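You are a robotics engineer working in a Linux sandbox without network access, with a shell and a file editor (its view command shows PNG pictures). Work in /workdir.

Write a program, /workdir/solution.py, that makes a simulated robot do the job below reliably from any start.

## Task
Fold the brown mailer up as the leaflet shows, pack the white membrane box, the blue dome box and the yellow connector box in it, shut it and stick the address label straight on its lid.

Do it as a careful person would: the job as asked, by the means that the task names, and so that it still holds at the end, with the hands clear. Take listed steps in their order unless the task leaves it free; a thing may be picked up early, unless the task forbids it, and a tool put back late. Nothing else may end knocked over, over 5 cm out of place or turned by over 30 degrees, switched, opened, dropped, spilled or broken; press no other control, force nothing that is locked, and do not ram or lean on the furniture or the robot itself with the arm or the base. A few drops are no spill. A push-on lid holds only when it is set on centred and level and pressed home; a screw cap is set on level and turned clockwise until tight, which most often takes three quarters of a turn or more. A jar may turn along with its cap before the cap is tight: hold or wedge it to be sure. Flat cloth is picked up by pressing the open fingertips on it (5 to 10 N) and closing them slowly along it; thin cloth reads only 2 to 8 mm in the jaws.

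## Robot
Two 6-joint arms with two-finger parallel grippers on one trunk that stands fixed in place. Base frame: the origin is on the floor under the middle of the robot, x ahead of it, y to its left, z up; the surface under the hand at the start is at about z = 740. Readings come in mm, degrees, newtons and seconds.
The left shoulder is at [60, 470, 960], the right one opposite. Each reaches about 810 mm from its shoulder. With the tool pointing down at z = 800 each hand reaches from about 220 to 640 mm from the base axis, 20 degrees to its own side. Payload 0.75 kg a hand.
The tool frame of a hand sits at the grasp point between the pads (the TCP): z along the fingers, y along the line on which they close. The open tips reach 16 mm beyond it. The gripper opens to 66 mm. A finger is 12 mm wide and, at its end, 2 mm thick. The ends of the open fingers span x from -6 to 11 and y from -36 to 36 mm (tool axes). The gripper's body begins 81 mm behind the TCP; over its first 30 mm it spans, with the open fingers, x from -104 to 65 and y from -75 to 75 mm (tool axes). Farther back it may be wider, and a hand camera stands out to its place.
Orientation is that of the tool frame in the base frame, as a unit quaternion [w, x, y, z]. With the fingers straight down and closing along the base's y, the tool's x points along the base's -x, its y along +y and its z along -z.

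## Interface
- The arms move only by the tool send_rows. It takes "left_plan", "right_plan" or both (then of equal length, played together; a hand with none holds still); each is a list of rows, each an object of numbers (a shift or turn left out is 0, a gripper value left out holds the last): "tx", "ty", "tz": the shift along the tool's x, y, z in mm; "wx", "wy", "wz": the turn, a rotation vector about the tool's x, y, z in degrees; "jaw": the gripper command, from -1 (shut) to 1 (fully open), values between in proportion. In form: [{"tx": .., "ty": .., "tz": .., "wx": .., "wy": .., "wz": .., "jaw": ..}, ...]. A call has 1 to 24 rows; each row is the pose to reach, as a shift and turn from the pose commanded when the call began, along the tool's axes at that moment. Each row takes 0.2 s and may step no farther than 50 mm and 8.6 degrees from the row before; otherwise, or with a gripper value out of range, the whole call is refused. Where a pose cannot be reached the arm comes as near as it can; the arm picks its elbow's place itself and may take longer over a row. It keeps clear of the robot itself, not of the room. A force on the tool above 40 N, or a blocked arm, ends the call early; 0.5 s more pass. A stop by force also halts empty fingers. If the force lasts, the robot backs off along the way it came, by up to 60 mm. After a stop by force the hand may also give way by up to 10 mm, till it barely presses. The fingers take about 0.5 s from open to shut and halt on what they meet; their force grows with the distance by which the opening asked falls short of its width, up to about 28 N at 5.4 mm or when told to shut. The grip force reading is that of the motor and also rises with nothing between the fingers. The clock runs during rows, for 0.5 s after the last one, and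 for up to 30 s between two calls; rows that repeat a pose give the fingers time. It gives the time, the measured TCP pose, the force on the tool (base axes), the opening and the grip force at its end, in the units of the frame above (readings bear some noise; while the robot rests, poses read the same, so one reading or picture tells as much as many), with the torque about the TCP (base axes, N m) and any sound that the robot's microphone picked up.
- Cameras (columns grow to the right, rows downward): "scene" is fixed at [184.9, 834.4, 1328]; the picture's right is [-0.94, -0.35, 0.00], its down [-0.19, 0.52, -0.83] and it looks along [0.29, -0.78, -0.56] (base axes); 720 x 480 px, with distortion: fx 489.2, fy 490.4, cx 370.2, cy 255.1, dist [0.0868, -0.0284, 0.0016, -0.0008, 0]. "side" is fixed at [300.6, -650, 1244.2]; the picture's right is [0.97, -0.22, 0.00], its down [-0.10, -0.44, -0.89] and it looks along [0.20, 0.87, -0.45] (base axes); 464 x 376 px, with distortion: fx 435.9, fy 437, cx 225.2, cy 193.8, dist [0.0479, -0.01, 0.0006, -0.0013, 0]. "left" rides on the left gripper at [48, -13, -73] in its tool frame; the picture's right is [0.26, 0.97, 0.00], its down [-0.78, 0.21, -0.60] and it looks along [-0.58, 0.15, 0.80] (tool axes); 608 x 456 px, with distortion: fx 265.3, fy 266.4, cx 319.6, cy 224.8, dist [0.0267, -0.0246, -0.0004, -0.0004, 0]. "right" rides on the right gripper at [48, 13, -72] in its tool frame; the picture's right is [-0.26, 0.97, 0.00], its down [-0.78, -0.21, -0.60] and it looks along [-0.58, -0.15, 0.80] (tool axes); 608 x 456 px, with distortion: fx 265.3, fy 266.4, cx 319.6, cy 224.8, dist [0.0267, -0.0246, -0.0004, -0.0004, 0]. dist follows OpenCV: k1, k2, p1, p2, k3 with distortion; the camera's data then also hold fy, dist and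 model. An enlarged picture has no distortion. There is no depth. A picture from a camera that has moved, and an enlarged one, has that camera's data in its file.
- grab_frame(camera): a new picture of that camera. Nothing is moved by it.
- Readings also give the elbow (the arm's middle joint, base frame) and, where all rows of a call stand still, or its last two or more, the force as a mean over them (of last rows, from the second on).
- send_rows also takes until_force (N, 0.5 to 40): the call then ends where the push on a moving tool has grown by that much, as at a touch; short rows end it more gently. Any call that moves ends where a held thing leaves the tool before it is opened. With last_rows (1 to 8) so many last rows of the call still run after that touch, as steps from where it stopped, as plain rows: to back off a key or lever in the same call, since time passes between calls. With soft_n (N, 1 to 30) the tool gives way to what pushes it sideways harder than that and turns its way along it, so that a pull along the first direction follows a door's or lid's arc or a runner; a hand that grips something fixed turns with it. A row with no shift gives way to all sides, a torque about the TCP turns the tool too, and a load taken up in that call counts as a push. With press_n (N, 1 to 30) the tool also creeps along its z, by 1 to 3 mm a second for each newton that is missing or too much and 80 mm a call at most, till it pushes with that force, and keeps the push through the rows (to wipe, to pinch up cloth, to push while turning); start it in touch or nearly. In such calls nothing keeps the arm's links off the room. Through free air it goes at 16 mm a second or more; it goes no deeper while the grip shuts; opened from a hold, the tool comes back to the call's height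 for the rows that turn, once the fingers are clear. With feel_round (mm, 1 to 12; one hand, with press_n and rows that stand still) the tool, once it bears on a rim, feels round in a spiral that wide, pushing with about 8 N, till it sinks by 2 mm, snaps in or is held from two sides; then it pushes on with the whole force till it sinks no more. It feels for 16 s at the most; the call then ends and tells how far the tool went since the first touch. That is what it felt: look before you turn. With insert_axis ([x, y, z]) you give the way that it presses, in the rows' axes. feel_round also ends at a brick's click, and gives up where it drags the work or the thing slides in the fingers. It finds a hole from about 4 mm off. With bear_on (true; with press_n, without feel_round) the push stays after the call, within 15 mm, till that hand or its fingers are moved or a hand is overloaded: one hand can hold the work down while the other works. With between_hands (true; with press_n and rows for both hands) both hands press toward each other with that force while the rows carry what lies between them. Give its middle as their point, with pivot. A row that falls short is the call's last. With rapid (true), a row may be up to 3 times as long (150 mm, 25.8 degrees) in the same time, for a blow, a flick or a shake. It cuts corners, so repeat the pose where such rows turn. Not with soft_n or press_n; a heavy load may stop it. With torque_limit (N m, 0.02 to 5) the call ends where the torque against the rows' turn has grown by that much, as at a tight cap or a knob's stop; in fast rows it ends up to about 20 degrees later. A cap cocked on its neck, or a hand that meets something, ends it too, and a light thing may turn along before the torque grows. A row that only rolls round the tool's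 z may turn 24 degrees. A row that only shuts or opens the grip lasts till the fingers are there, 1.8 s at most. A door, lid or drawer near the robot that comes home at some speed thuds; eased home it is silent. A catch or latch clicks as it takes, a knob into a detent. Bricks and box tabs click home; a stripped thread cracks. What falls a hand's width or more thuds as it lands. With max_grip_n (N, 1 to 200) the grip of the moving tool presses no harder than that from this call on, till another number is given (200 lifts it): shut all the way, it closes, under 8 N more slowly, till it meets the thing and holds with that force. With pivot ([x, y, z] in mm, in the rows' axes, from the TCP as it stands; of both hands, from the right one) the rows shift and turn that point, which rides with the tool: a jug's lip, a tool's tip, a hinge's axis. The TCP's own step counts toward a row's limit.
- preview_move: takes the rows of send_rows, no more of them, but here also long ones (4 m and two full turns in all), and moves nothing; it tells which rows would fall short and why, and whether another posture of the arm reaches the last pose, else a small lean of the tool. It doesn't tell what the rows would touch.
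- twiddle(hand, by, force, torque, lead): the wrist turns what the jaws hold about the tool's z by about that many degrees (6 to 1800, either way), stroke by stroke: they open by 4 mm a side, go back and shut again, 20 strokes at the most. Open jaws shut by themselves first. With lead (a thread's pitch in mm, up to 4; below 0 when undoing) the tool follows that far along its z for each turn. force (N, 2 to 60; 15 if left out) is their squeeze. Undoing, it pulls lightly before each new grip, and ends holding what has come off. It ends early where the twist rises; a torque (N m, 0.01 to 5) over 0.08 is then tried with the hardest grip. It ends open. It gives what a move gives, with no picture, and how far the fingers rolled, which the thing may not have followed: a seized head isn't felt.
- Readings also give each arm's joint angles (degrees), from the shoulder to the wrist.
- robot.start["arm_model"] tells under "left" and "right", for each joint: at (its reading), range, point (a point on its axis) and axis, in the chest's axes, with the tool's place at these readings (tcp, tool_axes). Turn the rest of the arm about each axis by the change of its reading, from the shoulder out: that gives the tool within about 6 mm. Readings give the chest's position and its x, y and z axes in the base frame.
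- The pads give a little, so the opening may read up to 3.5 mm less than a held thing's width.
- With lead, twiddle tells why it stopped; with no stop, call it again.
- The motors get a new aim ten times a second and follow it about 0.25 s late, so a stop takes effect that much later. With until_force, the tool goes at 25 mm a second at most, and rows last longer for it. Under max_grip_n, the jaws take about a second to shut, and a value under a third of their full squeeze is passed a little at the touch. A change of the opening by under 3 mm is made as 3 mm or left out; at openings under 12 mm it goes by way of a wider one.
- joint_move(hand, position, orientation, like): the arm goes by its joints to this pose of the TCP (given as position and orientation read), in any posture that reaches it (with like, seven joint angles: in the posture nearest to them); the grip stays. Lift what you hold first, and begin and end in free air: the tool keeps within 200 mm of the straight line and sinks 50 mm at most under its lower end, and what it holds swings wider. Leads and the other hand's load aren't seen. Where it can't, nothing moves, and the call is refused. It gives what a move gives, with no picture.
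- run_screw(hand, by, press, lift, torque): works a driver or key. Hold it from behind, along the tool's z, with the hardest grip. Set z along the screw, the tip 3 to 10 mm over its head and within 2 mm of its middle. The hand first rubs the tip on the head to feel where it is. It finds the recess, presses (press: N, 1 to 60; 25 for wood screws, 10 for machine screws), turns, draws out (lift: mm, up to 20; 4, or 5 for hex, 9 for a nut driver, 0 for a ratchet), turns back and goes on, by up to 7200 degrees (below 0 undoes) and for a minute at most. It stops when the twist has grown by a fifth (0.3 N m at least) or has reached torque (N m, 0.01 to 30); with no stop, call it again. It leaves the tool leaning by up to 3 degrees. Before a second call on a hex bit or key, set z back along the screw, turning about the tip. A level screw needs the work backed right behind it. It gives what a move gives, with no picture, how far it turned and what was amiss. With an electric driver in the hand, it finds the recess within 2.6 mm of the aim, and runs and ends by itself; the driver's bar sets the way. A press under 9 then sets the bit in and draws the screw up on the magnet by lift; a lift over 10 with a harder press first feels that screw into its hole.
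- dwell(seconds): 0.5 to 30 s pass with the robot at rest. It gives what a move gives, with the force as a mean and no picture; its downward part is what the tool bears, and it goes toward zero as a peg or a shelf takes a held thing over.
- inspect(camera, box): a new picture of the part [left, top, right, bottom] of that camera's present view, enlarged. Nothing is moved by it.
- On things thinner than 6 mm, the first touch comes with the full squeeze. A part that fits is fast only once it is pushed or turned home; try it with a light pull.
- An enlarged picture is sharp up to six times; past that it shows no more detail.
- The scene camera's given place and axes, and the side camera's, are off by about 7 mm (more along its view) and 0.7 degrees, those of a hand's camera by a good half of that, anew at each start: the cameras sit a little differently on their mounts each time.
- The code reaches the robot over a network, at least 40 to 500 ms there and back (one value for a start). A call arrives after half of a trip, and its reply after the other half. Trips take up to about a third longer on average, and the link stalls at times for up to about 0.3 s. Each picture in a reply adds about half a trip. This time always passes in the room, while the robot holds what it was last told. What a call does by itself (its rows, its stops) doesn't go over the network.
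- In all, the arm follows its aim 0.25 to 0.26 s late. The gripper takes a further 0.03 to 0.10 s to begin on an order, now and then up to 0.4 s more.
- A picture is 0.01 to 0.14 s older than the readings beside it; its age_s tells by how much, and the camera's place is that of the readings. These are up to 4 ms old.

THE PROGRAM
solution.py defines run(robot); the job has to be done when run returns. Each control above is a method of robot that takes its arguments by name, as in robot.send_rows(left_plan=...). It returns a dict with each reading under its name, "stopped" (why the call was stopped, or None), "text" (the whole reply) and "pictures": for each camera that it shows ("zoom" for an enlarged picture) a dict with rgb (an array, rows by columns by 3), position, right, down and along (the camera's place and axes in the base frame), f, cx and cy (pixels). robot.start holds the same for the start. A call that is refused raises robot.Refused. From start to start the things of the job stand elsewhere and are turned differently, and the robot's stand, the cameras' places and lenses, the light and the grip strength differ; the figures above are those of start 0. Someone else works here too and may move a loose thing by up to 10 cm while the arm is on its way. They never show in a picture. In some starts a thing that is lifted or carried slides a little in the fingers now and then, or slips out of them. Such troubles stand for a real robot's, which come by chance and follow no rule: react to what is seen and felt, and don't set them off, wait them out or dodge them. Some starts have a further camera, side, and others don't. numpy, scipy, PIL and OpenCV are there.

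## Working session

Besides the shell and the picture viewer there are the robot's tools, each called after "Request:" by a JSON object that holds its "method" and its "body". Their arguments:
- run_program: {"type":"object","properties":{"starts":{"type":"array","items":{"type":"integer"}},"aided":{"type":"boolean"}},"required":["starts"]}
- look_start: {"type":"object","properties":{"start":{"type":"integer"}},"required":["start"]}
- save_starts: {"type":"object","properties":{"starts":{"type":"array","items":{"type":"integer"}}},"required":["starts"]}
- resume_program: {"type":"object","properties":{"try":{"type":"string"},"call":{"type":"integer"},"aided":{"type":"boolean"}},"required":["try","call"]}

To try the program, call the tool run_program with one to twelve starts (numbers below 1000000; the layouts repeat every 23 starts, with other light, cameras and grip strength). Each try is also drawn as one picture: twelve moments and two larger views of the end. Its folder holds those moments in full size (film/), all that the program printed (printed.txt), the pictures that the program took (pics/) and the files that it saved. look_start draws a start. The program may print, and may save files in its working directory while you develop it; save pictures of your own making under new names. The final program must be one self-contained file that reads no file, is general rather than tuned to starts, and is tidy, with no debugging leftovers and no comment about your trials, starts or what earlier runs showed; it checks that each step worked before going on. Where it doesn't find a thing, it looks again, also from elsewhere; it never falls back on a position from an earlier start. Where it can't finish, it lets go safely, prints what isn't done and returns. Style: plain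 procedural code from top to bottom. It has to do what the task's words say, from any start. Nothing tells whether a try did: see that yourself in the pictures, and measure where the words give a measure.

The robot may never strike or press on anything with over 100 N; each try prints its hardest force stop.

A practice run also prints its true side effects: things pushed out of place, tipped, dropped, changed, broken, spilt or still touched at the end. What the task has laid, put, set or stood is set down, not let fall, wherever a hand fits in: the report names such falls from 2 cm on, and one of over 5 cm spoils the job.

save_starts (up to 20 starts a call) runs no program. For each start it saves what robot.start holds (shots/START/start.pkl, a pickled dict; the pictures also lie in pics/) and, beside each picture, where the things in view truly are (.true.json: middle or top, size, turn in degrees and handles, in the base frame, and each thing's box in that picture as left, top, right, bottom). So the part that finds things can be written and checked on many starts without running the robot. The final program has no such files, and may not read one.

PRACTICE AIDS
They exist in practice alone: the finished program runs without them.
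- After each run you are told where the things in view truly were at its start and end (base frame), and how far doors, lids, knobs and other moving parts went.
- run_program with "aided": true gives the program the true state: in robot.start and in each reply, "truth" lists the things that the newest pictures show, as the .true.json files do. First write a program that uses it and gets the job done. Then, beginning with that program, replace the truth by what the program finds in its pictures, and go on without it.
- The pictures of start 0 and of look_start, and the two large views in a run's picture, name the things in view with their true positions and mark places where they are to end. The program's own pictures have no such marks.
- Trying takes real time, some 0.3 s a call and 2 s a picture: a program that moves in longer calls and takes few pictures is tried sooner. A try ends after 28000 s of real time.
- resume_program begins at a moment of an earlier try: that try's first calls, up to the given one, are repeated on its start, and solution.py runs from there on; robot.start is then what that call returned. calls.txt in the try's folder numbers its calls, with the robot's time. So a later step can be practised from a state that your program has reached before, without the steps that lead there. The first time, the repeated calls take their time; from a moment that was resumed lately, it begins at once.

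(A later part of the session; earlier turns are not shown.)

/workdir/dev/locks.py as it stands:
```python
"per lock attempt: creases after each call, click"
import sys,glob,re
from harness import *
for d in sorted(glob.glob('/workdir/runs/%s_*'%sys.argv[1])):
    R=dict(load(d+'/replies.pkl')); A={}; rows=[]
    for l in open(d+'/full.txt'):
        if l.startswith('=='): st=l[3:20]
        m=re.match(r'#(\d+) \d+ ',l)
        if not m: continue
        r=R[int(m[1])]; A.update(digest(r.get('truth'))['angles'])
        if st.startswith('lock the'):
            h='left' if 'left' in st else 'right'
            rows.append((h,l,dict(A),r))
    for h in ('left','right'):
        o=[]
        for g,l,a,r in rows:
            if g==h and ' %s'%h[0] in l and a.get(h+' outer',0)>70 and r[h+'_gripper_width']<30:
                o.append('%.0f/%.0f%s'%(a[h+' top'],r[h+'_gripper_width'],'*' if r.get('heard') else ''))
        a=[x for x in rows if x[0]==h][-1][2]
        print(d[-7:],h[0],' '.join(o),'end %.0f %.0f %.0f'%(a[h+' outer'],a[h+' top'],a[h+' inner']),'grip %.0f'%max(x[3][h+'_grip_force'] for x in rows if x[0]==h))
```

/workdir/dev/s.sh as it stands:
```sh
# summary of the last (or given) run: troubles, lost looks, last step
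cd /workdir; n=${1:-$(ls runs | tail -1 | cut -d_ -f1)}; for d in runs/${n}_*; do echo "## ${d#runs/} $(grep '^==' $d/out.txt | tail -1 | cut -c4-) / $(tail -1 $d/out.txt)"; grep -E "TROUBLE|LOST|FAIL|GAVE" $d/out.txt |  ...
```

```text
truly, parts that move: brown mailer right back ear turns from 90 (shut) to 0 (open) degrees: 0 at the start, -68.1 to 166.6 on the way, 89.4 at the end; brown mailer back wall turns from 90 (shut) to 0 (open) degrees: -0 at the start, -0.1 to 159.6 on the way, 91.2 at the end; brown mailer right outer wall turns from 90 (shut) to 0 (open) degrees: -0 at the start, -0.2 to 90.6 on the way, 89.5 at the end; brown mailer right wall top turns from 90 (shut) to 0 (open) degrees: 0 at the start, -5.4 to 94 on the way, 81.2 at the end; brown mailer left inner wall turns from 90 (shut) to 0 (open) degrees: 0 at the start, -0.3 to 109.5 on the way, 94.8 at the end; brown mailer right lid wing turns from 90 (shut) to 0 (open) degrees: 0 at the start, 0 to 172 on the way, 91.7 at the end; brown mailer right inner wall turns from 90 (shut) to 0 (open) degrees: 0 at the start, 0 to 111.5 on the way, 97.9 at the end; brown mailer lid turns from 90 (shut) to 0 (open) degrees: -0 at the start, -61.6 to 91.5 on the way, 91.5 at the end

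start 27: the program ran to its end; ended at 917 s after 715 calls; force stops 5, the hardest at 40 N; side effects: none; picture: runs/111_start27/film.png
truly, at the start (base frame, mm): brown mailer middle [382.0, 11.0, 741.0], turned -66.0 degrees; white membrane box middle [633.0, 263.0, 748.0], turned 50.0 degrees; brown mailer inside top [385.0, 13.0, 743.0], turned -66.0 degrees; blue dome box middle [294.0, 272.0, 748.0], turned -74.0 degrees; yellow connector box middle [500.0, 274.0, 748.0], turned 67.0 degrees; address label middle [296.0, -261.0, 815.0], turned -85.0 degrees; brown mailer left inner wall middle [312.0, 170.0, 741.0], turned to 0.0 degrees (shut 90.0, open 0.0); brown mailer left lid wing middle [474.0, 161.0, 741.0], turned to 0.0 degrees (shut 90.0, open 0.0); brown mailer left back ear middle [403.0, 141.0, 741.0], turned to 0.0 degrees (shut 90.0, open 0.0); brown mailer left wall top middle [323.0, 145.0, 741.0], turned to 0.0 degrees (shut 90.0, open 0.0); brown mailer front wall middle [315.0, -18.0, 741.0], turned to 0.0 degrees (shut 90.0, open 0.0); brown mailer left outer wall middle [334.0, 119.0, 741.0], turned to -0.0 degrees (shut 90.0, open 0.0); brown mailer right front ear middle [361.0, -119.0, 741.0], turned to -0.0 degrees (shut 90.0, open 0.0); brown mailer left front ear middle [272.0, 84.0, 741.0], turned to -0.0 degrees (shut 90.0, open 0.0); brown mailer right outer wall middle [429.0, -97.0, 741.0], turned to -0.0 degrees (shut 90.0, open 0.0); label feeder middle [357.0, -256.0, 777.0], turned -85.0 degrees
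truly, at the end (base frame, mm): brown mailer middle [370.0, 108.0, 741.0], turned -80.0 degrees; white membrane box middle [372.0, 109.0, 767.0], turned 100.0 degrees; brown mailer inside top [374.0, 109.0, 743.0], turned -80.0 degrees; blue dome box middle [366.0, 135.0, 751.0], turned -170.0 degrees; yellow connector box middle [375.0, 83.0, 751.0], turned 10.0 degrees; address label middle [372.0, 85.0, 790.0], turned -80.0 degrees; label feeder middle [357.0, -256.0, 777.0], turned -85.0 degrees; brown mailer left wall top middle [353.0, 197.0, 791.0], turned to 85.1 degrees (shut 90.0, open 0.0); brown mailer left outer wall middle [353.0, 200.0, 766.0], turned to 89.4 degrees (shut 90.0, open 0.0); brown mailer left lid wing middle [356.0, 189.0, 771.0], turned to 88.7 degrees (shut 90.0, open 0.0); brown mailer left inner wall middle [354.0, 193.0, 767.0], turned to 94.0 degrees (shut 90.0, open 0.0); brown mailer left back ear middle [380.0, 202.0, 764.0], turned to 89.4 degrees (shut 90.0, open 0.0); brown mailer left front ear middle [326.0, 192.0, 765.0], turned to 89.4 degrees (shut 90.0, open 0.0); brown mailer lid middle [370.0, 108.0, 788.0], turned to 91.5 degrees (shut 90.0, open 0.0); brown mailer back wall middle [417.0, 117.0, 766.0], turned to 91.3 degrees (shut 90.0, open 0.0); brown mailer front wall middle [322.0, 99.0, 766.0], turned to 89.2 degrees (shut 90.0, open 0.0)
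truly, parts that move: brown mailer left inner wall turns from 90 (shut) to 0 (open) degrees: 0 at the start, 0 to 108.2 on the way, 94 at the end; brown mailer left lid wing turns from 90 (shut) to 0 (open) degrees: 0 at the start, -0.2 to 172 on the way, 88.7 at the end; brown mailer left back ear turns from 90 (shut) to 0 (open) degrees: 0 at the start, -36.2 to 162.3 on the way, 89.4 at the end; brown mailer left wall top turns from 90 (shut) to 0 (open) degrees: 0 at the start, -2.7 to 91.7 on the way, 85.1 at the end; brown mailer front wall turns from 90 (shut) to 0 (open) degrees: 0 at the start, 0 to 92 on the way, 89.2 at the end; brown mailer left outer wall turns from 90 (shut) to 0 (open) degrees: -0 at the start, -0.2 to 90.6 on the way, 89.4 at the end; brown mailer right front ear turns from 90 (shut) to 0 (open) degrees: -0 at the start, -0 to 155.9 on the way, 89.4 at the end; brown mailer left front ear turns from 90 (shut) to 0 (open) degrees: -0 at the start, -0 to 155.4 on the way, 89.4 at the end

start 30: the program ran to its end; ended at 1030 s after 707 calls; force stops 1, the hardest at 40 N; side effects: none; picture: runs/111_start30/film.png
truly, at the start (base frame, mm): brown mailer middle [404.0, -86.0, 741.0], turned -70.0 degrees; white membrane box middle [642.0, 214.0, 748.0], turned 91.0 degrees; brown mailer inside top [408.0, -84.0, 743.0], turned -70.0 degrees; blue dome box middle [410.0, 156.0, 748.0], turned 128.0 degrees; yellow connector box middle [365.0, 283.0, 748.0], turned 138.0 degrees; address label middle [298.0, -356.0, 815.0], turned -114.0 degrees; brown mailer front wall middle [336.0, -111.0, 741.0], turned to 0.0 degrees (shut 90.0, open 0.0); brown mailer right front ear middle [375.0, -214.0, 741.0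], turned to -0.0 degrees (shut 90.0, open 0.0); brown mailer left front ear middle [299.0, -6.0, 741.0], turned to -0.0 degrees (shut 90.0, open 0.0); brown mailer right outer wall middle [445.0, -196.0, 741.0], turned to -0.0 degrees (shut 90.0, open 0.0); brown mailer left outer wall middle [364.0, 25.0, 741.0], turned to -0.0 degrees (shut 90.0, open 0.0); brown mailer back wall middle [473.0, -60.0, 741.0], turned to -0.0 degrees (shut 90.0, open 0.0); brown mailer right wall top middle [455.0, -223.0, 741.0], turned to 0.0 degrees (shut 90.0, open 0.0); brown mailer left wall top middle [354.0, 51.0, 741.0], turned to 0.0 degrees (shut 90.0, open 0.0); brown mailer left inner wall middle [345.0, 77.0, 741.0], turned to 0.0 degrees (shut 90.0, open 0.0); brown mailer right back ear middle [510.0, -165.0, 741.0], turned to 0.0 degrees (shut 90.0, open 0.0)
truly, at the end (base frame, mm): brown mailer middle [368.0, 100.0, 741.0], turned -79.0 degrees; white membrane box middle [369.0, 102.0, 767.0], turned 101.0 degrees; brown mailer inside top [372.0, 101.0, 743.0], turned -79.0 degrees; blue dome box middle [363.0, 125.0, 751.0], turned 11.0 degrees; yellow connector box middle [374.0, 77.0, 751.0], turned 10.0 degrees; address label middle [364.0, 74.0, 790.0], turned -78.0 degrees; label feeder middle [354.0, -380.0, 777.0], turned -114.0 degrees; brown mailer left wall top middle [351.0, 189.0, 791.0], turned to 85.0 degrees (shut 90.0, open 0.0); brown mailer left outer wall middle [350.0, 192.0, 766.0], turned to 89.4 degrees (shut 90.0, open 0.0); brown mailer left lid wing middle [353.0, 181.0, 771.0], turned to 91.6 degrees (shut 90.0, open 0.0); brown mailer left inner wall middle [352.0, 185.0, 767.0], turned to 94.1 degrees (shut 90.0, open 0.0); brown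 mailer left back ear middle [378.0, 194.0, 764.0], turned to 89.4 degrees (shut 90.0, open 0.0); brown mailer left front ear middle [323.0, 184.0, 765.0], turned to 89.4 degrees (shut 90.0, open 0.0); brown mailer lid middle [368.0, 100.0, 788.0], turned to 91.4 degrees (shut 90.0, open 0.0); brown mailer back wall middle [415.0, 109.0, 766.0], turned to 91.3 degrees (shut 90.0, open 0.0); brown mailer front wall middle [320.0, 91.0, 766.0], turned to 89.3 degrees (shut 90.0, open 0.0)
truly, parts that move: brown mailer front wall turns from 90 (shut) to 0 (open) degrees: 0 at the start, 0 to 90 on the way, 89.3 at the end; brown mailer right front ear turns from 90 (shut) to 0 (open) degrees: -0 at the start, -0 to 155.1 on the way, 89.4 at the end; brown mailer left front ear turns from 90 (shut) to 0 (open) degrees: -0 at the start, -0 to 155.2 on the way, 89.4 at the end; brown mailer right outer wall turns from 90 (shut) to 0 (open) degrees: -0 at the start, -6.2 to 90.5 on the way, 89.5 at the end; brown mailer left outer wall turns from 90 (shut) to 0 (open) degrees: -0 at the start, -0.2 to 90.5 on the way, 89.4 at the end; brown mailer back wall turns from 90 (shut) to 0 (open) degrees: -0 at the start, -0.1 to 160.5 on the way, 91.3 at the end; brown mailer right wall top turns from 90 (shut) to 0 (open) degrees: 0 at the start, -3.7 to 93 on the way, 81.4 at the end; brown mailer left wall top turns from 90 (shut) to 0 (open) degrees: 0 at the start, -2.6 to 97.2 on the way, 85 at the end

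start 32: the program ran to its end; ended at 976 s after 680 calls; force stops 2, the hardest at 40 N; side effects: none; picture: runs/111_start32/film.png
truly, at the start (base frame, mm): brown mailer middle [452.0, -23.0, 741.0], turned 65.0 degrees; white membrane box middle [603.0, 128.0, 748.0], turned 100.0 degrees; brown mailer inside top [448.0, -21.0, 743.0], turned 65.0 degrees; blue dome box middle [431.0, 232.0, 748.0], turned -153.0 degrees; yellow connector box middle [329.0, 284.0, 748.0], turned 141.0 degrees; address label middle [377.0, -387.0, 815.0], turned -103.0 degrees; brown mailer left back ear middle [341.0, -93.0, 741.0], turned to 0.0 degrees (shut 90.0, open 0.0); brown mailer left lid wing middle [278.0, -52.0, 741.0], turned to 0.0 degrees (shut 90.0, open 0.0); brown mailer left outer wall middle [403.0, -130.0, 741.0], turned to -0.0 degrees (shut 90.0, open 0.0); brown mailer left wall top middle [391.0, -155.0, 741.0], turned to 0.0 degrees (shut 90.0, open 0.0); brown mailer left inner wall middle [380.0, -180.0, 741.0], turned to 0.0 degrees (shut 90.0, open 0.0); brown mailer back wall middle [385.0, 8.0, 741.0], turned to -0.0 degrees (shut 90.0, open 0.0); brown mailer lid middle [320.0, 38.0, 741.0], turned to -0.0 degrees (shut 90.0, open 0.0); brown mailer left front ear middle [471.0, -153.0, 741.0], turned to -0.0 degrees (shut 90.0, open 0.0); brown mailer right lid wing middle [361.0, 128.0, 741.0], turned to 0.0 degrees (shut 90.0, open 0.0); brown mailer tuck flap middle [259.0, 66.0, 741.0], turned to -0.0 degrees (shut 90.0, open 0.0)
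truly, at the end (base frame, mm): brown mailer middle [364.0, 104.0, 741.0], turned -79.0 degrees; white membrane box middle [367.0, 107.0, 767.0], turned 101.0 degrees; brown mailer inside top [368.0, 105.0, 743.0], turned -79.0 degrees; blue dome box middle [365.0, 132.0, 751.0], turned 10.0 degrees; yellow connector box middle [372.0, 81.0, 751.0], turned 10.0 degrees; address label middle [368.0, 83.0, 790.0], turned -78.0 degrees; brown mailer left wall top middle [347.0, 193.0, 790.0], turned to 92.5 degrees (shut 90.0, open 0.0); label feeder middle [436.0, -401.0, 777.0], turned -103.0 degrees; brown mailer left outer wall middle [347.0, 196.0, 766.0], turned to 89.4 degrees (shut 90.0, open 0.0); brown mailer left lid wing middle [350.0, 184.0, 771.0], turned to 91.8 degrees (shut 90.0, open 0.0); brown mailer left inner wall middle [348.0, 189.0, 766.0], turned to 86.7 degrees (shut 90.0, open 0.0); brown mailer left back ear middle [374.0, 198.0, 764.0], turned to 89.4 degrees (shut 90.0, open 0.0); brown mailer left front ear middle [320.0, 187.0, 765.0], turned to 89.4 degrees (shut 90.0, open 0.0); brown mailer lid middle [365.0, 104.0, 788.0], turned to 91.5 degrees (shut 90.0, open 0.0); brown mailer back wall middle [411.0, 113.0, 766.0], turned to 91.3 degrees (shut 90.0, open 0.0); brown mailer front wall middle [316.0, 95.0, 766.0], turned to 89.2 degrees (shut 90.0, open 0.0)
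truly, parts that move: brown mailer left back ear turns from 90 (shut) to 0 (open) degrees: 0 at the start, -37.4 to 165.9 on the way, 89.4 at the end; brown mailer left lid wing turns from 90 (shut) to 0 (open) degrees: 0 at the start, 0 to 172 on the way, 91.8 at the end; brown mailer left outer wall turns from 90 (shut) to 0 (open) degrees: -0 at the start, -0.2 to 90.5 on the way, 89.4 at the end; brown mailer left wall top turns from 90 (shut) to 0 (open) degrees: 0 at the start, -4 to 98.9 on the way, 92.5 at the end; brown mailer left inner wall turns from 90 (shut) to 0 (open) degrees: 0 at the start, -0.2 to 109.7 on the way, 86.7 at the end; brown mailer back wall turns from 90 (shut) to 0 (open) degrees: -0 at the start, -0.1 to 160.4 on the way, 91.3 at the end; brown mailer lid turns from 90 (shut) to 0 (open) degrees: -0 at the start, -60.9 to 91.5 on the way, 91.5 at the end; brown mailer left front ear turns from 90 (shut) to 0 (open) degrees: -0 at the start, -0 to 153.6 on the way, 89.4 at the end

start 33: the program ran to its end; ended at 948 s after 689 calls; force stops 0; side effects: none; picture: runs/111_start33/film.png
truly, at the start (base frame, mm): brown mailer middle [407.0, -28.0, 741.0], turned -122.0 degrees; white membrane box middle [457.0, 358.0, 748.0], turned -105.0 degrees; brown mailer inside top [411.0, -30.0, 743.0], turned -122.0 degrees; blue dome box middle [618.0, 72.0, 748.0], turned -87.0 degrees; yellow connector box middle [386.0, 196.0, 748.0], turned 92.0 degrees; address label middle [361.0, -313.0, 815.0], turned -105.0 degrees; brown mailer right outer wall middle [345.0, -128.0, 741.0], turned to -0.0 degrees (shut 90.0, open 0.0); brown mailer right wall top middle [330.0, -151.0, 741.0], turned to 0.0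 degrees (shut 90.0, open 0.0); brown mailer right front ear middle [288.0, -84.0, 741.0], turned to -0.0 degrees (shut 90.0, open 0.0); brown mailer right inner wall middle [316.0, -174.0, 741.0], turned to 0.0 degrees (shut 90.0, open 0.0); brown mailer right back ear middle [410.0, -159.0, 741.0], turned to 0.0 degrees (shut 90.0, open 0.0); brown mailer front wall middle [346.0, 11.0, 741.0], turned to 0.0 degrees (shut 90.0, open 0.0); brown mailer back wall middle [470.0, -66.0, 741.0], turned to -0.0 degrees (shut 90.0, open 0.0); brown mailer left inner wall middle [499.0, 119.0, 741.0], turned to 0.0 degrees (shut 90.0, open 0.0); brown mailer left front ear middle [405.0, 104.0, 741.0], turned to -0.0 degrees (shut 90.0, open 0.0); brown mailer left wall top middle [485.0, 96.0, 741.0], turned to 0.0 degrees (shut 90.0, open 0.0)
truly, at the end (base frame, mm): brown mailer middle [367.0, 104.0, 741.0], turned -77.0 degrees; white membrane box middle [369.0, 107.0, 767.0], turned -76.0 degrees; brown mailer inside top [370.0, 105.0, 743.0], turned -77.0 degrees; blue dome box middle [364.0, 130.0, 751.0], turned -167.0 degrees; yellow connector box middle [375.0, 79.0, 751.0], turned 14.0 degrees; address label middle [370.0, 83.0, 790.0], turned -75.0 degrees; label feeder middle [420.0, -328.0, 777.0], turned -105.0 degrees; brown mailer left wall top middle [346.0, 192.0, 791.0], turned to 80.8 degrees (shut 90.0, open 0.0); brown mailer left outer wall middle [345.0, 195.0, 766.0], turned to 89.5 degrees (shut 90.0, open 0.0); brown mailer left lid wing middle [348.0, 184.0, 771.0], turned to 89.9 degrees (shut 90.0, open 0.0); brown mailer left inner wall middle [347.0, 188.0, 768.0], turned to 98.2 degrees (shut 90.0, open 0.0); brown mailer left back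 ear middle [372.0, 198.0, 764.0], turned to 89.4 degrees (shut 90.0, open 0.0); brown mailer left front ear middle [319.0, 185.0, 765.0], turned to 89.4 degrees (shut 90.0, open 0.0); brown mailer lid middle [367.0, 104.0, 788.0], turned to 91.5 degrees (shut 90.0, open 0.0); brown mailer back wall middle [413.0, 115.0, 766.0], turned to 91.3 degrees (shut 90.0, open 0.0); brown mailer front wall middle [319.0, 93.0, 766.0], turned to 89.2 degrees (shut 90.0, open 0.0)
truly, parts that move: brown mailer right outer wall turns from 90 (shut) to 0 (open) degrees: -0 at the start, -0.2 to 90.5 on the way, 89.4 at the end; brown mailer right wall top turns from 90 (shut) to 0 (open) degrees: 0 at the start, -2.7 to 92.4 on the way, 84.4 at the end; brown mailer right front ear turns from 90 (shut) to 0 (open) degrees: -0 at the start, -0 to 155.7 on the way, 89.4 at the end; brown mailer right inner wall turns from 90 (shut) to 0 (open) degrees: 0 at the start, -0.2 to 109.9 on the way, 94.7 at the end; brown mailer right back ear turns from 90 (shut) to 0 (open) degrees: 0 at the start, -71 to 164.4 on the way, 89.4 at the end; brown mailer front wall turns from 90 (shut) to 0 (open) degrees: 0 at the start, 0 to 89.8 on the way, 89.2 at the end; brown mailer back wall turns from 90 (shut) to 0 (open) degrees: -0 at the start, -0.3 to 160.2 on the way, 91.3 at the end; brown mailer left inner wall turns from 90 (shut) to 0 (open) degrees: 0 at the start, -0.1 to 110.3 on the way, 98.2 at the end

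start 34: the program ran to its end; ended at 906 s after 712 calls; force stops 2, the hardest at 40 N; side effects: none; picture: runs/111_start34/film.png
truly, at the start (base frame, mm): brown mailer middle [421.0, 10.0, 741.0], turned -59.0 degrees; white membrane box middle [359.0, 336.0, 748.0], turned -84.0 degrees; brown mailer inside top [424.0, 12.0, 743.0], turned -59.0 degrees; blue dome box middle [440.0, 219.0, 748.0], turned 169.0 degrees; yellow connector box middle [545.0, 273.0, 748.0], turned 69.0 degrees; address label middle [587.0, -211.0, 815.0], turned -129.0 degrees; brown mailer front wall middle [358.0, -27.0, 741.0], turned to 0.0 degrees (shut 90.0, open 0.0); brown mailer right front ear middle [415.0, -122.0, 741.0], turned to -0.0 degrees (shut 90.0, open 0.0); brown mailer left front ear middle [303.0, 69.0, 741.0], turned to -0.0 degrees (shut 90.0, open 0.0); brown mailer right outer wall middle [481.0, -92.0, 741.0], turned to -0.0 degrees (shut 90.0, open 0.0); brown mailer right wall top middle [495.0, -116.0, 741.0], turned to 0.0 degrees (shut 90.0, open 0.0); brown mailer left outer wall middle [361.0, 112.0, 741.0], turned to -0.0 degrees (shut 90.0, open 0.0); brown mailer back wall middle [484.0, 47.0, 741.0], turned to -0.0 degrees (shut 90.0, open 0.0); brown mailer right inner wall middle [509.0, -139.0, 741.0], turned to 0.0 degrees (shut 90.0, open 0.0); brown mailer right back ear middle [539.0, -49.0, 741.0], turned to 0.0 degrees (shut 90.0, open 0.0); brown mailer left wall top middle [347.0, 136.0, 741.0], turned to -0.0 degrees (shut 90.0, open 0.0)
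truly, at the end (base frame, mm): brown mailer middle [369.0, 99.0, 741.0], turned -78.0 degrees; white membrane box middle [371.0, 103.0, 767.0], turned -78.0 degrees; brown mailer inside top [373.0, 100.0, 743.0], turned -78.0 degrees; blue dome box middle [368.0, 128.0, 751.0], turned 11.0 degrees; yellow connector box middle [378.0, 76.0, 751.0], turned 12.0 degrees; address label middle [372.0, 78.0, 790.0], turned -78.0 degrees; brown mailer left wall top middle [351.0, 187.0, 791.0], turned to 83.7 degrees (shut 90.0, open 0.0); brown mailer left outer wall middle [350.0, 191.0, 766.0], turned to 89.4 degrees (shut 90.0, open 0.0); brown mailer left lid wing middle [353.0, 179.0, 771.0], turned to 91.6 degrees (shut 90.0, open 0.0); brown mailer left inner wall middle [351.0, 184.0, 768.0], turned to 95.4 degrees (shut 90.0, open 0.0); brown mailer left back ear middle [377.0, 193.0, 764.0], turned to 89.4 degrees (shut 90.0, open 0.0); brown mailer left front ear middle [323.0, 182.0, 765.0], turned to 89.4 degrees (shut 90.0, open 0.0); brown mailer lid middle [370.0, 99.0, 788.0], turned to 91.5 degrees (shut 90.0, open 0.0); brown mailer back wall middle [416.0, 109.0, 766.0], turned to 91.3 degrees (shut 90.0, open 0.0); brown mailer front wall middle [321.0, 89.0, 766.0], turned to 89.2 degrees (shut 90.0, open 0.0); brown mailer tuck flap middle [324.0, 90.0, 765.0], turned to 88.0 degrees (shut 90.0, open 0.0)
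truly, parts that move: brown mailer front wall turns from 90 (shut) to 0 (open) degrees: 0 at the start, 0 to 89.7 on the way, 89.2 at the end; brown mailer right front ear turns from 90 (shut) to 0 (open) degrees: -0 at the start, -0 to 165.3 on the way, 89.4 at the end; brown mailer left front ear turns from 90 (shut) to 0 (open) degrees: -0 at the start, -0 to 154.1 on the way, 89.4 at the end; brown mailer right outer wall turns from 90 (shut) to 0 (open) degrees: -0 at the start, -0.3 to 90.5 on the way, 89.5 at the end; brown mailer right wall top turns from 90 (shut) to 0 (open) degrees: 0 at the start, -2.4 to 94.5 on the way, 82.9 at the end; brown mailer left outer wall turns from 90 (shut) to 0 (open) degrees: -0 at the start, -0.3 to 90.5 on the way, 89.4 at the end; brown mailer back wall turns from 90 (shut) to 0 (open) degrees: -0 at the start, -0.1 to 158.7 on the way, 91.3 at the end; brown mailer right inner wall turns from 90 (shut) to 0 (open) degrees: 0 at the start, -0.1 to 110.8 on the way, 96.2 at the end

start 36: the program ran to its end; ended at 908 s after 728 calls; force stops 3, the hardest at 40 N; side effects: none; picture: runs/111_start36/film.png
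truly, at the start (base frame, mm): brown mailer middle [330.0, 114.0, 741.0], turned -83.0 degrees; white membrane box middle [567.0, 364.0, 748.0], turned -159.0 degrees; brown mailer inside top [334.0, 114.0, 743.0], turned -83.0 degrees; blue dome box middle [367.0, 352.0, 748.0], turned 9.0 degrees; yellow connector box middle [479.0, 491.0, 748.0], turned 135.0 degrees; address label middle [389.0, -201.0, 815.0], turned -102.0 degrees; brown mailer right front ear middle [272.0, -5.0, 741.0], turned to -0.0 degrees (shut 90.0, open 0.0); brown mailer right outer wall middle [344.0, -3.0, 741.0], turned to -0.0 degrees (shut 90.0, open 0.0); brown mailer right wall top middle [348.0, -31.0, 741.0], turned to 0.0 degrees (shut 90.0, open 0.0); brown mailer right inner wall middle [351.0, -58.0, 741.0], turned to 0.0 degrees (shut 90.0, open 0.0); brown mailer front wall middle [258.0, 105.0, 741.0], turned to 0.0 degrees (shut 90.0, open 0.0); brown mailer right back ear middle [415.0, 13.0, 741.0], turned to 0.0 degrees (shut 90.0, open 0.0); brown mailer back wall middle [403.0, 123.0, 741.0], turned to -0.0 degrees (shut 90.0, open 0.0); brown mailer right lid wing middle [486.0, 32.0, 741.0], turned to 0.0 degrees (shut 90.0, open 0.0); brown mailer left front ear middle [246.0, 215.0, 741.0], turned to -0.0 degrees (shut 90.0, open 0.0); brown mailer left outer wall middle [316.0, 231.0, 741.0], turned to -0.0 degrees (shut 90.0, open 0.0)
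truly, at the end (base frame, mm): brown mailer middle [363.0, 29.0, 741.0], turned -78.0 degrees; white membrane box middle [365.0, 32.0, 767.0], turned 102.0 degrees; brown mailer inside top [367.0, 30.0, 743.0], turned -78.0 degrees; blue dome box middle [361.0, 56.0, 751.0], turned -169.0 degrees; yellow connector box middle [373.0, 5.0, 751.0], turned 12.0 degrees; address label middle [367.0, 7.0, 790.0], turned -79.0 degrees; label feeder middle [449.0, -214.0, 777.0], turned -102.0 degrees; brown mailer left wall top middle [344.0, 118.0, 791.0], turned to 87.0 degrees (shut 90.0, open 0.0); brown mailer left outer wall middle [344.0, 121.0, 766.0], turned to 89.4 degrees (shut 90.0, open 0.0); brown mailer left back ear middle [371.0, 123.0, 764.0], turned to 89.4 degrees (shut 90.0, open 0.0); brown mailer left lid wing middle [347.0, 109.0, 771.0], turned to 91.6 degrees (shut 90.0, open 0.0); brown mailer left inner wall middle [345.0, 114.0, 767.0], turned to 92.2 degrees (shut 90.0, open 0.0); brown mailer left front ear middle [317.0, 112.0, 765.0], turned to 89.4 degrees (shut 90.0, open 0.0); brown mailer right wall top middle [381.0, -59.0, 791.0], turned to 81.6 degrees (shut 90.0, open 0.0); brown mailer right front ear middle [354.0, -64.0, 765.0], turned to 89.4 degrees (shut 90.0, open 0.0); brown mailer right outer wall middle [382.0, -62.0, 766.0], turned to 89.5 degrees (shut 90.0, open 0.0)
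truly, parts that move: brown mailer right front ear turns from 90 (shut) to 0 (open) degrees: -0 at the start, -0 to 162 on the way, 89.4 at the end; brown mailer right outer wall turns from 90 (shut) to 0 (open) degrees: -0 at the start, -0.4 to 90.5 on the way, 89.5 at the end; brown mailer right wall top turns from 90 (shut) to 0 (open) degrees: 0 at the start, -5.8 to 93.9 on the way, 81.6 at the end; brown mailer right inner wall turns from 90 (shut) to 0 (open) degrees: 0 at the start, -0.1 to 110.6 on the way, 97.5 at the end; brown mailer front wall turns from 90 (shut) to 0 (open) degrees: 0 at the start, 0 to 89.6 on the way, 89.2 at the end; brown mailer right back ear turns from 90 (shut) to 0 (open) degrees: 0 at the start, -65.5 to 164.1 on the way, 89.4 at the end; brown mailer back wall turns from 90 (shut) to 0 (open) degrees: -0 at the start, -0.2 to 158.5 on the way, 91.3 at the end; brown mailer right lid wing turns from 90 (shut) to 0 (open) degrees: 0 at the start, 0 to 172 on the way, 91.6 at the end

start 40: the program ran to its end; ended at 1091 s after 727 calls; force stops 1, the hardest at 40 N; side effects: none; picture: runs/111_start40/film.png
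truly, at the start (base frame, mm): brown mailer middle [436.0, 117.0, 741.0], turned 69.0 degrees; white membrane box middle [462.0, 342.0, 748.0], turned -164.0 degrees; brown mailer inside top [433.0, 118.0, 743.0], turned 69.0 degrees; blue dome box middle [291.0, 375.0, 748.0], turned -80.0 degrees; yellow connector box middle [291.0, -107.0, 748.0], turned -51.0 degrees; address label middle [431.0, -264.0, 815.0], turned -127.0 degrees; brown mailer left inner wall middle [373.0, -44.0, 741.0], turned to 0.0 degrees (shut 90.0, open 0.0); brown mailer left wall top middle [383.0, -19.0, 741.0], turned to 0.0 degrees (shut 90.0, open 0.0); brown mailer left outer wall middle [393.0, 7.0, 741.0], turned to -0.0 degrees (shut 90.0, open 0.0); brown mailer left back ear middle [329.0, 40.0, 741.0], turned to 0.0 degrees (shut 90.0, open 0.0); brown mailer left front ear middle [463.0, -13.0, 741.0], turned to -0.0 degrees (shut 90.0, open 0.0); brown mailer left lid wing middle [265.0, 77.0, 741.0], turned to 0.0 degrees (shut 90.0, open 0.0); brown mailer right lid wing middle [337.0, 262.0, 741.0], turned to 0.0 degrees (shut 90.0, open 0.0); brown mailer right back ear middle [410.0, 246.0, 741.0], turned to 0.0 degrees (shut 90.0, open 0.0); brown mailer back wall middle [368.0, 143.0, 741.0], turned to -0.0 degrees (shut 90.0, open 0.0); brown mailer right inner wall middle [499.0, 278.0, 741.0], turned to 0.0 degrees (shut 90.0, open 0.0)
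truly, at the end (base frame, mm): brown mailer middle [368.0, 102.0, 741.0], turned -80.0 degrees; white membrane box middle [371.0, 102.0, 767.0], turned 100.0 degrees; brown mailer inside top [371.0, 103.0, 743.0], turned -80.0 degrees; blue dome box middle [365.0, 127.0, 751.0], turned -170.0 degrees; yellow connector box middle [374.0, 77.0, 751.0], turned -170.0 degrees; address label middle [371.0, 80.0, 790.0], turned -81.0 degrees; brown mailer left wall top middle [351.0, 191.0, 791.0], turned to 85.1 degrees (shut 90.0, open 0.0); label feeder middle [480.0, -301.0, 777.0], turned -127.0 degrees; brown mailer left outer wall middle [351.0, 194.0, 766.0], turned to 89.4 degrees (shut 90.0, open 0.0); brown mailer left lid wing middle [353.0, 182.0, 771.0], turned to 91.9 degrees (shut 90.0, open 0.0); brown mailer left inner wall middle [352.0, 187.0, 767.0], turned to 94.0 degrees (shut 90.0, open 0.0); brown mailer left back ear middle [378.0, 195.0, 764.0], turned to 89.4 degrees (shut 90.0, open 0.0); brown mailer left front ear middle [324.0, 185.0, 765.0], turned to 89.4 degrees (shut 90.0, open 0.0); brown mailer lid middle [368.0, 102.0, 788.0], turned to 91.5 degrees (shut 90.0, open 0.0); brown mailer back wall middle [415.0, 111.0, 766.0], turned to 91.3 degrees (shut 90.0, open 0.0); brown mailer front wall middle [320.0, 93.0, 766.0], turned to 89.3 degrees (shut 90.0, open 0.0)
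truly, parts that move: brown mailer left inner wall turns from 90 (shut) to 0 (open) degrees: 0 at the start, -0.1 to 110.1 on the way, 94 at the end; brown mailer left wall top turns from 90 (shut) to 0 (open) degrees: 0 at the start, -2.7 to 94.1 on the way, 85.1 at the end; brown mailer left outer wall turns from 90 (shut) to 0 (open) degrees: -0 at the start, -0.2 to 90.5 on the way, 89.4 at the end; brown mailer left back ear turns from 90 (shut) to 0 (open) degrees: 0 at the start, -35.6 to 162.9 on the way, 89.4 at the end; brown mailer left front ear turns from 90 (shut) to 0 (open) degrees: -0 at the start, -0 to 155.5 on the way, 89.4 at the end; brown mailer left lid wing turns from 90 (shut) to 0 (open) degrees: 0 at the start, -0.3 to 172 on the way, 91.9 at the end; brown mailer right lid wing turns from 90 (shut) to 0 (open) degrees: 0 at the start, -0.1 to 172 on the way, 93.6 at the end; brown mailer right back ear turns from 90 (shut) to 0 (open) degrees: 0 at the start, -68.2 to 162.6 on the way, 89.4 at the end

start 54: the program ran to its end; ended at 811 s after 669 calls; force stops 1, the hardest at 40 N; side effects: none; picture: runs/111_start54/film.png
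truly, at the start (base frame, mm): brown mailer middle [361.0, 104.0, 741.0], turned -113.0 degrees; white membrane box middle [523.0, 271.0, 748.0], turned 93.0 degrees; brown mailer inside top [364.0, 103.0, 743.0], turned -113.0 degrees; blue dome box middle [382.0, 392.0, 748.0], turned 98.0 degrees; yellow connector box middle [232.0, 252.0, 748.0], turned -128.0 degrees; address label middle [423.0, -205.0, 815.0], turned -67.0 degrees; brown mailer right outer wall middle [315.0, -4.0, 741.0], turned to -0.0 degrees (shut 90.0, open 0.0); brown mailer right wall top middle [304.0, -30.0, 741.0], turned to 0.0 degrees (shut 90.0, open 0.0); brown mailer right front ear middle [252.0, 30.0, 741.0], turned to -0.0 degrees (shut 90.0, open 0.0); brown mailer right inner wall middle [294.0, -55.0, 741.0], turned to 0.0 degrees (shut 90.0, open 0.0); brown mailer right back ear middle [384.0, -25.0, 741.0], turned to 0.0 degrees (shut 90.0, open 0.0); brown mailer front wall middle [293.0, 133.0, 741.0], turned to 0.0 degrees (shut 90.0, open 0.0); brown mailer back wall middle [428.0, 76.0, 741.0], turned to -0.0 degrees (shut 90.0, open 0.0); brown mailer right lid wing middle [456.0, -43.0, 741.0], turned to 0.0 degrees (shut 90.0, open 0.0); brown mailer left inner wall middle [427.0, 264.0, 741.0], turned to 0.0 degrees (shut 90.0, open 0.0); brown mailer lid middle [494.0, 49.0, 741.0], turned to -0.0 degrees (shut 90.0, open 0.0)
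truly, at the end (base frame, mm): brown mailer middle [366.0, 106.0, 741.0], turned -79.0 degrees; white membrane box middle [369.0, 110.0, 767.0], turned 100.0 degrees; brown mailer inside top [370.0, 107.0, 743.0], turned -79.0 degrees; blue dome box middle [363.0, 133.0, 751.0], turned 10.0 degrees; yellow connector box middle [376.0, 82.0, 751.0], turned -169.0 degrees; address label middle [371.0, 83.0, 790.0], turned -79.0 degrees; brown mailer left wall top middle [349.0, 194.0, 791.0], turned to 80.4 degrees (shut 90.0, open 0.0); brown mailer left outer wall middle [349.0, 198.0, 766.0], turned to 89.5 degrees (shut 90.0, open 0.0); brown mailer left lid wing middle [352.0, 186.0, 771.0], turned to 91.5 degrees (shut 90.0, open 0.0); brown mailer left inner wall middle [350.0, 191.0, 768.0], turned to 98.7 degrees (shut 90.0, open 0.0); brown mailer left back ear middle [376.0, 199.0, 764.0], turned to 89.4 degrees (shut 90.0, open 0.0); brown mailer left front ear middle [322.0, 189.0, 765.0], turned to 89.4 degrees (shut 90.0, open 0.0); label feeder middle [479.0, -181.0, 777.0], turned -67.0 degrees; brown mailer lid middle [366.0, 106.0, 788.0], turned to 91.5 degrees (shut 90.0, open 0.0); brown mailer back wall middle [413.0, 115.0, 766.0], turned to 91.3 degrees (shut 90.0, open 0.0); brown mailer front wall middle [318.0, 97.0, 766.0], turned to 89.2 degrees (shut 90.0, open 0.0)
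truly, parts that move: brown mailer right outer wall turns from 90 (shut) to 0 (open) degrees: -0 at the start, -0.2 to 90.5 on the way, 89.4 at the end; brown mailer right wall top turns from 90 (shut) to 0 (open) degrees: 0 at the start, -3.5 to 90.6 on the way, 85.1 at the end; brown mailer right front ear turns from 90 (shut) to 0 (open) degrees: -0 at the start, -0 to 159.7 on the way, 89.4 at the end; brown mailer right inner wall turns from 90 (shut) to 0 (open) degrees: 0 at the start, 0 to 110.5 on the way, 94.1 at the end; brown mailer right back ear turns from 90 (shut) to 0 (open) degrees: 0 at the start, -70.4 to 163.1 on the way, 89.4 at the end; brown mailer front wall turns from 90 (shut) to 0 (open) degrees: 0 at the start, 0 to 90 on the way, 89.2 at the end; brown mailer back wall turns from 90 (shut) to 0 (open) degrees: -0 at the start, -0.1 to 160.2 on the way, 91.3 at the end; brown mailer right lid wing turns from 90 (shut) to 0 (open) degrees: 0 at the start, 0 to 172 on the way, 89.4 at the end

start 61: the program ran to its end; ended at 901 s after 692 calls; force stops 0; side effects: none; picture: runs/111_start61/film.png
truly, at the start (base frame, mm): brown mailer middle [420.0, 46.0, 741.0], turned -19.0 degrees; white membrane box middle [610.0, 255.0, 748.0], turned -54.0 degrees; brown mailer inside top [421.0, 50.0, 743.0], turned -19.0 degrees; blue dome box middle [304.0, 238.0, 748.0], turned -105.0 degrees; yellow connector box middle [470.0, 370.0, 748.0], turned 154.0 degrees; address label middle [297.0, -246.0, 815.0], turned -121.0 degrees; brown mailer left lid wing middle [372.0, 215.0, 741.0], turned to 0.0 degrees (shut 90.0, open 0.0); brown mailer left front ear middle [292.0, 13.0, 741.0], turned to -0.0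 degrees (shut 90.0, open 0.0); brown mailer tuck flap middle [488.0, 247.0, 741.0], turned to -0.0 degrees (shut 90.0, open 0.0); brown mailer left outer wall middle [308.0, 84.0, 741.0], turned to -0.0 degrees (shut 90.0, open 0.0); brown mailer left wall top middle [282.0, 93.0, 741.0], turned to -0.0 degrees (shut 90.0, open 0.0); brown mailer front wall middle [397.0, -23.0, 741.0], turned to 0.0 degrees (shut 90.0, open 0.0); brown mailer left back ear middle [338.0, 149.0, 741.0], turned to 0.0 degrees (shut 90.0, open 0.0); brown mailer lid middle [466.0, 183.0, 741.0], turned to -0.0 degrees (shut 90.0, open 0.0); brown mailer left inner wall middle [256.0, 101.0, 741.0], turned to -0.0 degrees (shut 90.0, open 0.0); brown mailer back wall middle [443.0, 115.0, 741.0], turned to -0.0 degrees (shut 90.0, open 0.0)
truly, at the end (base frame, mm): brown mailer middle [364.0, 104.0, 741.0], turned -79.0 degrees; white membrane box middle [366.0, 107.0, 767.0], turned -79.0 degrees; brown mailer inside top [368.0, 105.0, 743.0], turned -79.0 degrees; blue dome box middle [362.0, 131.0, 751.0], turned -169.0 degrees; yellow connector box middle [368.0, 81.0, 751.0], turned 10.0 degrees; address label middle [365.0, 81.0, 790.0], turned -81.0 degrees; label feeder middle [349.0, -278.0, 777.0], turned -121.0 degrees; brown mailer left wall top middle [346.0, 192.0, 790.0], turned to 92.6 degrees (shut 90.0, open 0.0); brown mailer left outer wall middle [345.0, 196.0, 766.0], turned to 89.4 degrees (shut 90.0, open 0.0); brown mailer left lid wing middle [348.0, 185.0, 771.0], turned to 89.0 degrees (shut 90.0, open 0.0); brown mailer left inner wall middle [347.0, 189.0, 766.0], turned to 86.6 degrees (shut 90.0, open 0.0); brown mailer left back ear middle [373.0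, 198.0, 764.0], turned to 89.4 degrees (shut 90.0, open 0.0); brown mailer left front ear middle [318.0, 187.0, 765.0], turned to 89.4 degrees (shut 90.0, open 0.0); brown mailer lid middle [364.0, 104.0, 788.0], turned to 91.5 degrees (shut 90.0, open 0.0); brown mailer back wall middle [411.0, 113.0, 766.0], turned to 91.2 degrees (shut 90.0, open 0.0); brown mailer front wall middle [316.0, 94.0, 766.0], turned to 89.3 degrees (shut 90.0, open 0.0)
truly, parts that move: brown mailer left lid wing turns from 90 (shut) to 0 (open) degrees: 0 at the start, -0.5 to 172 on the way, 89 at the end; brown mailer left front ear turns from 90 (shut) to 0 (open) degrees: -0 at the start, -0.5 to 152.5 on the way, 89.4 at the end; brown mailer tuck flap turns from 90 (shut) to 0 (open) degrees: -0 at the start, -19.5 to 117.4 on the way, 88 at the end; brown mailer left outer wall turns from 90 (shut) to 0 (open) degrees: -0 at the start, -0.2 to 90.5 on the way, 89.4 at the end; brown mailer left wall top turns from 90 (shut) to 0 (open) degrees: -0 at the start, -2.9 to 98.4 on the way, 92.6 at the end; brown mailer front wall turns from 90 (shut) to 0 (open) degrees: 0 at the start, 0 to 99.1 on the way, 89.3 at the end; brown mailer left back ear turns from 90 (shut) to 0 (open) degrees: 0 at the start, -37 to 163.8 on the way, 89.4 at the end; brown mailer lid turns from 90 (shut) to 0 (open) degrees: -0 at the start, -61.7 to 91.5 on the way, 91.5 at the end
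```

```bash
cd /workdir && cp main.py dev/main111.py && bash dev/s.sh 111; grep -c WEAK runs/111*/out.txt; cd dev; python3 locks.py 111 | cut -c1-200
```

```text
## 111_start24 press it on #660 827s cpu 30 / end #684 852s cpu 31
## 111_start25 press it on #682 932s cpu 30 / end #706 959s cpu 31
## 111_start26 press it on #662 823s cpu 28 / end #686 848s cpu 29
## 111_start27 press it on #691 890s cpu 29 / end #715 917s cpu 30
## 111_start30 press it on #683 1000s cpu 30 / end #707 1030s cpu 31
## 111_start32 press it on #656 946s cpu 28 / end #680 975s cpu 28
## 111_start33 press it on #665 921s cpu 28 / end #689 948s cpu 29
## 111_start34 press it on #688 880s cpu 29 / end #712 906s cpu 30
## 111_start36 press it on #704 884s cpu 29 / end #728 908s cpu 30
## 111_start40 press it on #703 1059s cpu 30 / end #727 1090s cpu 31
#85 approach:845 yellow box LOST 0.27 0.00/0 272,-92,-136 19.0,99.0,-83.0
## 111_start54 press it on #645 786s cpu 27 / end #669 811s cpu 28
## 111_start61 press it on #668 876s cpu 28 / end #692 901s cpu 29
runs/111_start24/out.txt:2
runs/111_start25/out.txt:0
runs/111_start26/out.txt:0
runs/111_start27/out.txt:0
runs/111_start30/out.txt:2
runs/111_start32/out.txt:2
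runs/111_start33/out.txt:2
runs/111_start34/out.txt:2
runs/111_start36/out.txt:2
runs/111_start40/out.txt:0
runs/111_start54/out.txt:2
runs/111_start61/out.txt:2
start24 l 81/26 91/20 96/26 70/9 70/8 82/9* 83/8 83/8 end 90 83 96 grip 33
start24 r 70/26 79/20 82/27 70/9 70/9 70/8 71/8 72/8 72/8 40/10 55/25 60/19 64/27 69/13 70/8 71/8 82/8* 82/8 end 90 81 98 grip 33
start25 l 75/25 82/18 87/26 71/10 70/9 68/8 83/8* 84/8 85/8 end 89 84 95 grip 28
start25 r 76/25 88/19 92/27 71/10 70/8 70/8 70/8 71/8 85/8* 85/8 end 89 84 95 grip 28
start26 l 82/27 91/20 93/27 71/9 71/9 83/8* 84/8 84/8 end 89 84 95 grip 26
start26 r 69/27 79/19 82/25 68/8 69/8 69/8 76/8 82/8* 82/8 end 90 81 98 grip 26
start27 l 73/27 84/20 88/20 90/28 72/9 72/10 72/9 85/9* 86/8 86/8 end 89 85 94 grip 22
start27 r 76/27 89/17 92/28 70/9 70/9 84/9* 86/9 87/9 end 89 86 94 grip 16
start30 l 78/26 87/18 89/27 70/9 69/10 70/9 81/9* 83/8 84/8 end 90 83 96 grip 33
start30 r 68/26 82/17 82/26 70/10 71/9 71/9 71/8 71/9 72/8 42/10 54/26 61/19 64/27 69/9 69/8 72/8 81/9* 81/8 end 90 80 99 grip 33
start32 l 83/25 92/20 96/27 70/9 70/13 71/8 71/8 75/8 75/8 75/0 75/0 91/0* 92/0 92/0 92/0 92/0 92/0 end 89 92 87 grip 26
start32 r 68/28 77/18 81/25 71/9 71/8 81/8* 81/8 82/8 end 90 81 98 grip 34
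start33 l 73/27 82/17 84/26 70/12 70/9 70/9 70/9 71/9 72/9 44/10 59/25 63/19 67/26 70/10 70/9 82/8* 83/8 83/8 end 90 82 98 grip 23
start33 r 75/26 86/17 90/26 69/11 70/9 81/9* 87/8 87/8 end 89 86 94 grip 22
start34 l 76/25 83/18 87/25 71/10 71/9 71/9 82/9* 84/9 84/9 end 90 83 96 grip 21
start34 r 72/25 80/18 83/27 70/8 70/8 70/8 69/8 70/8 70/8 42/10 54/28 62/20 64/28 70/9 70/9 70/9 83/9* 85/8 86/8 end 89 84 95 grip 21
start36 l 78/26 88/18 89/19 94/26 74/15 76/10 75/9 84/9* 84/9 84/9 end 89 83 96 grip 16
start36 r 70/25 78/20 81/26 70/8 70/8 70/8 69/8 70/8 70/8 40/10 52/26 60/19 62/27 69/14 70/8 80/9* 85/9 85/9 end 89 84 95 grip 21
start40 l 79/25 88/18 91/18 94/26 70/8 70/8 70/8 80/8* 85/8 86/8 end 89 85 94 grip 25
start40 r 76/25 87/19 91/25 70/10 72/10 73/9 84/8* 86/8 86/8 end 89 85 94 grip 24
start54 l 76/27 85/19 88/27 70/9 70/9 70/8 70/8 82/8* 82/8 end 90 81 98 grip 33
start54 r 74/26 84/19 88/27 70/9 71/8 71/8 70/8 70/8 44/11 57/27 64/17 66/28 70/9 70/8 78/9 80/8* 81/8 end 90 80 100 grip 33
start61 l 81/25 94/20 98/26 70/10 70/10 70/9 70/9 75/9 75/9 75/0 75/0 92/0* 94/0 95/0 95/0 95/0 95/0 end 89 95 84 grip 25
start61 r 71/26 81/19 86/25 69/9 69/8 73/8 83/9* 84/9 end 90 83 96 grip 25
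```

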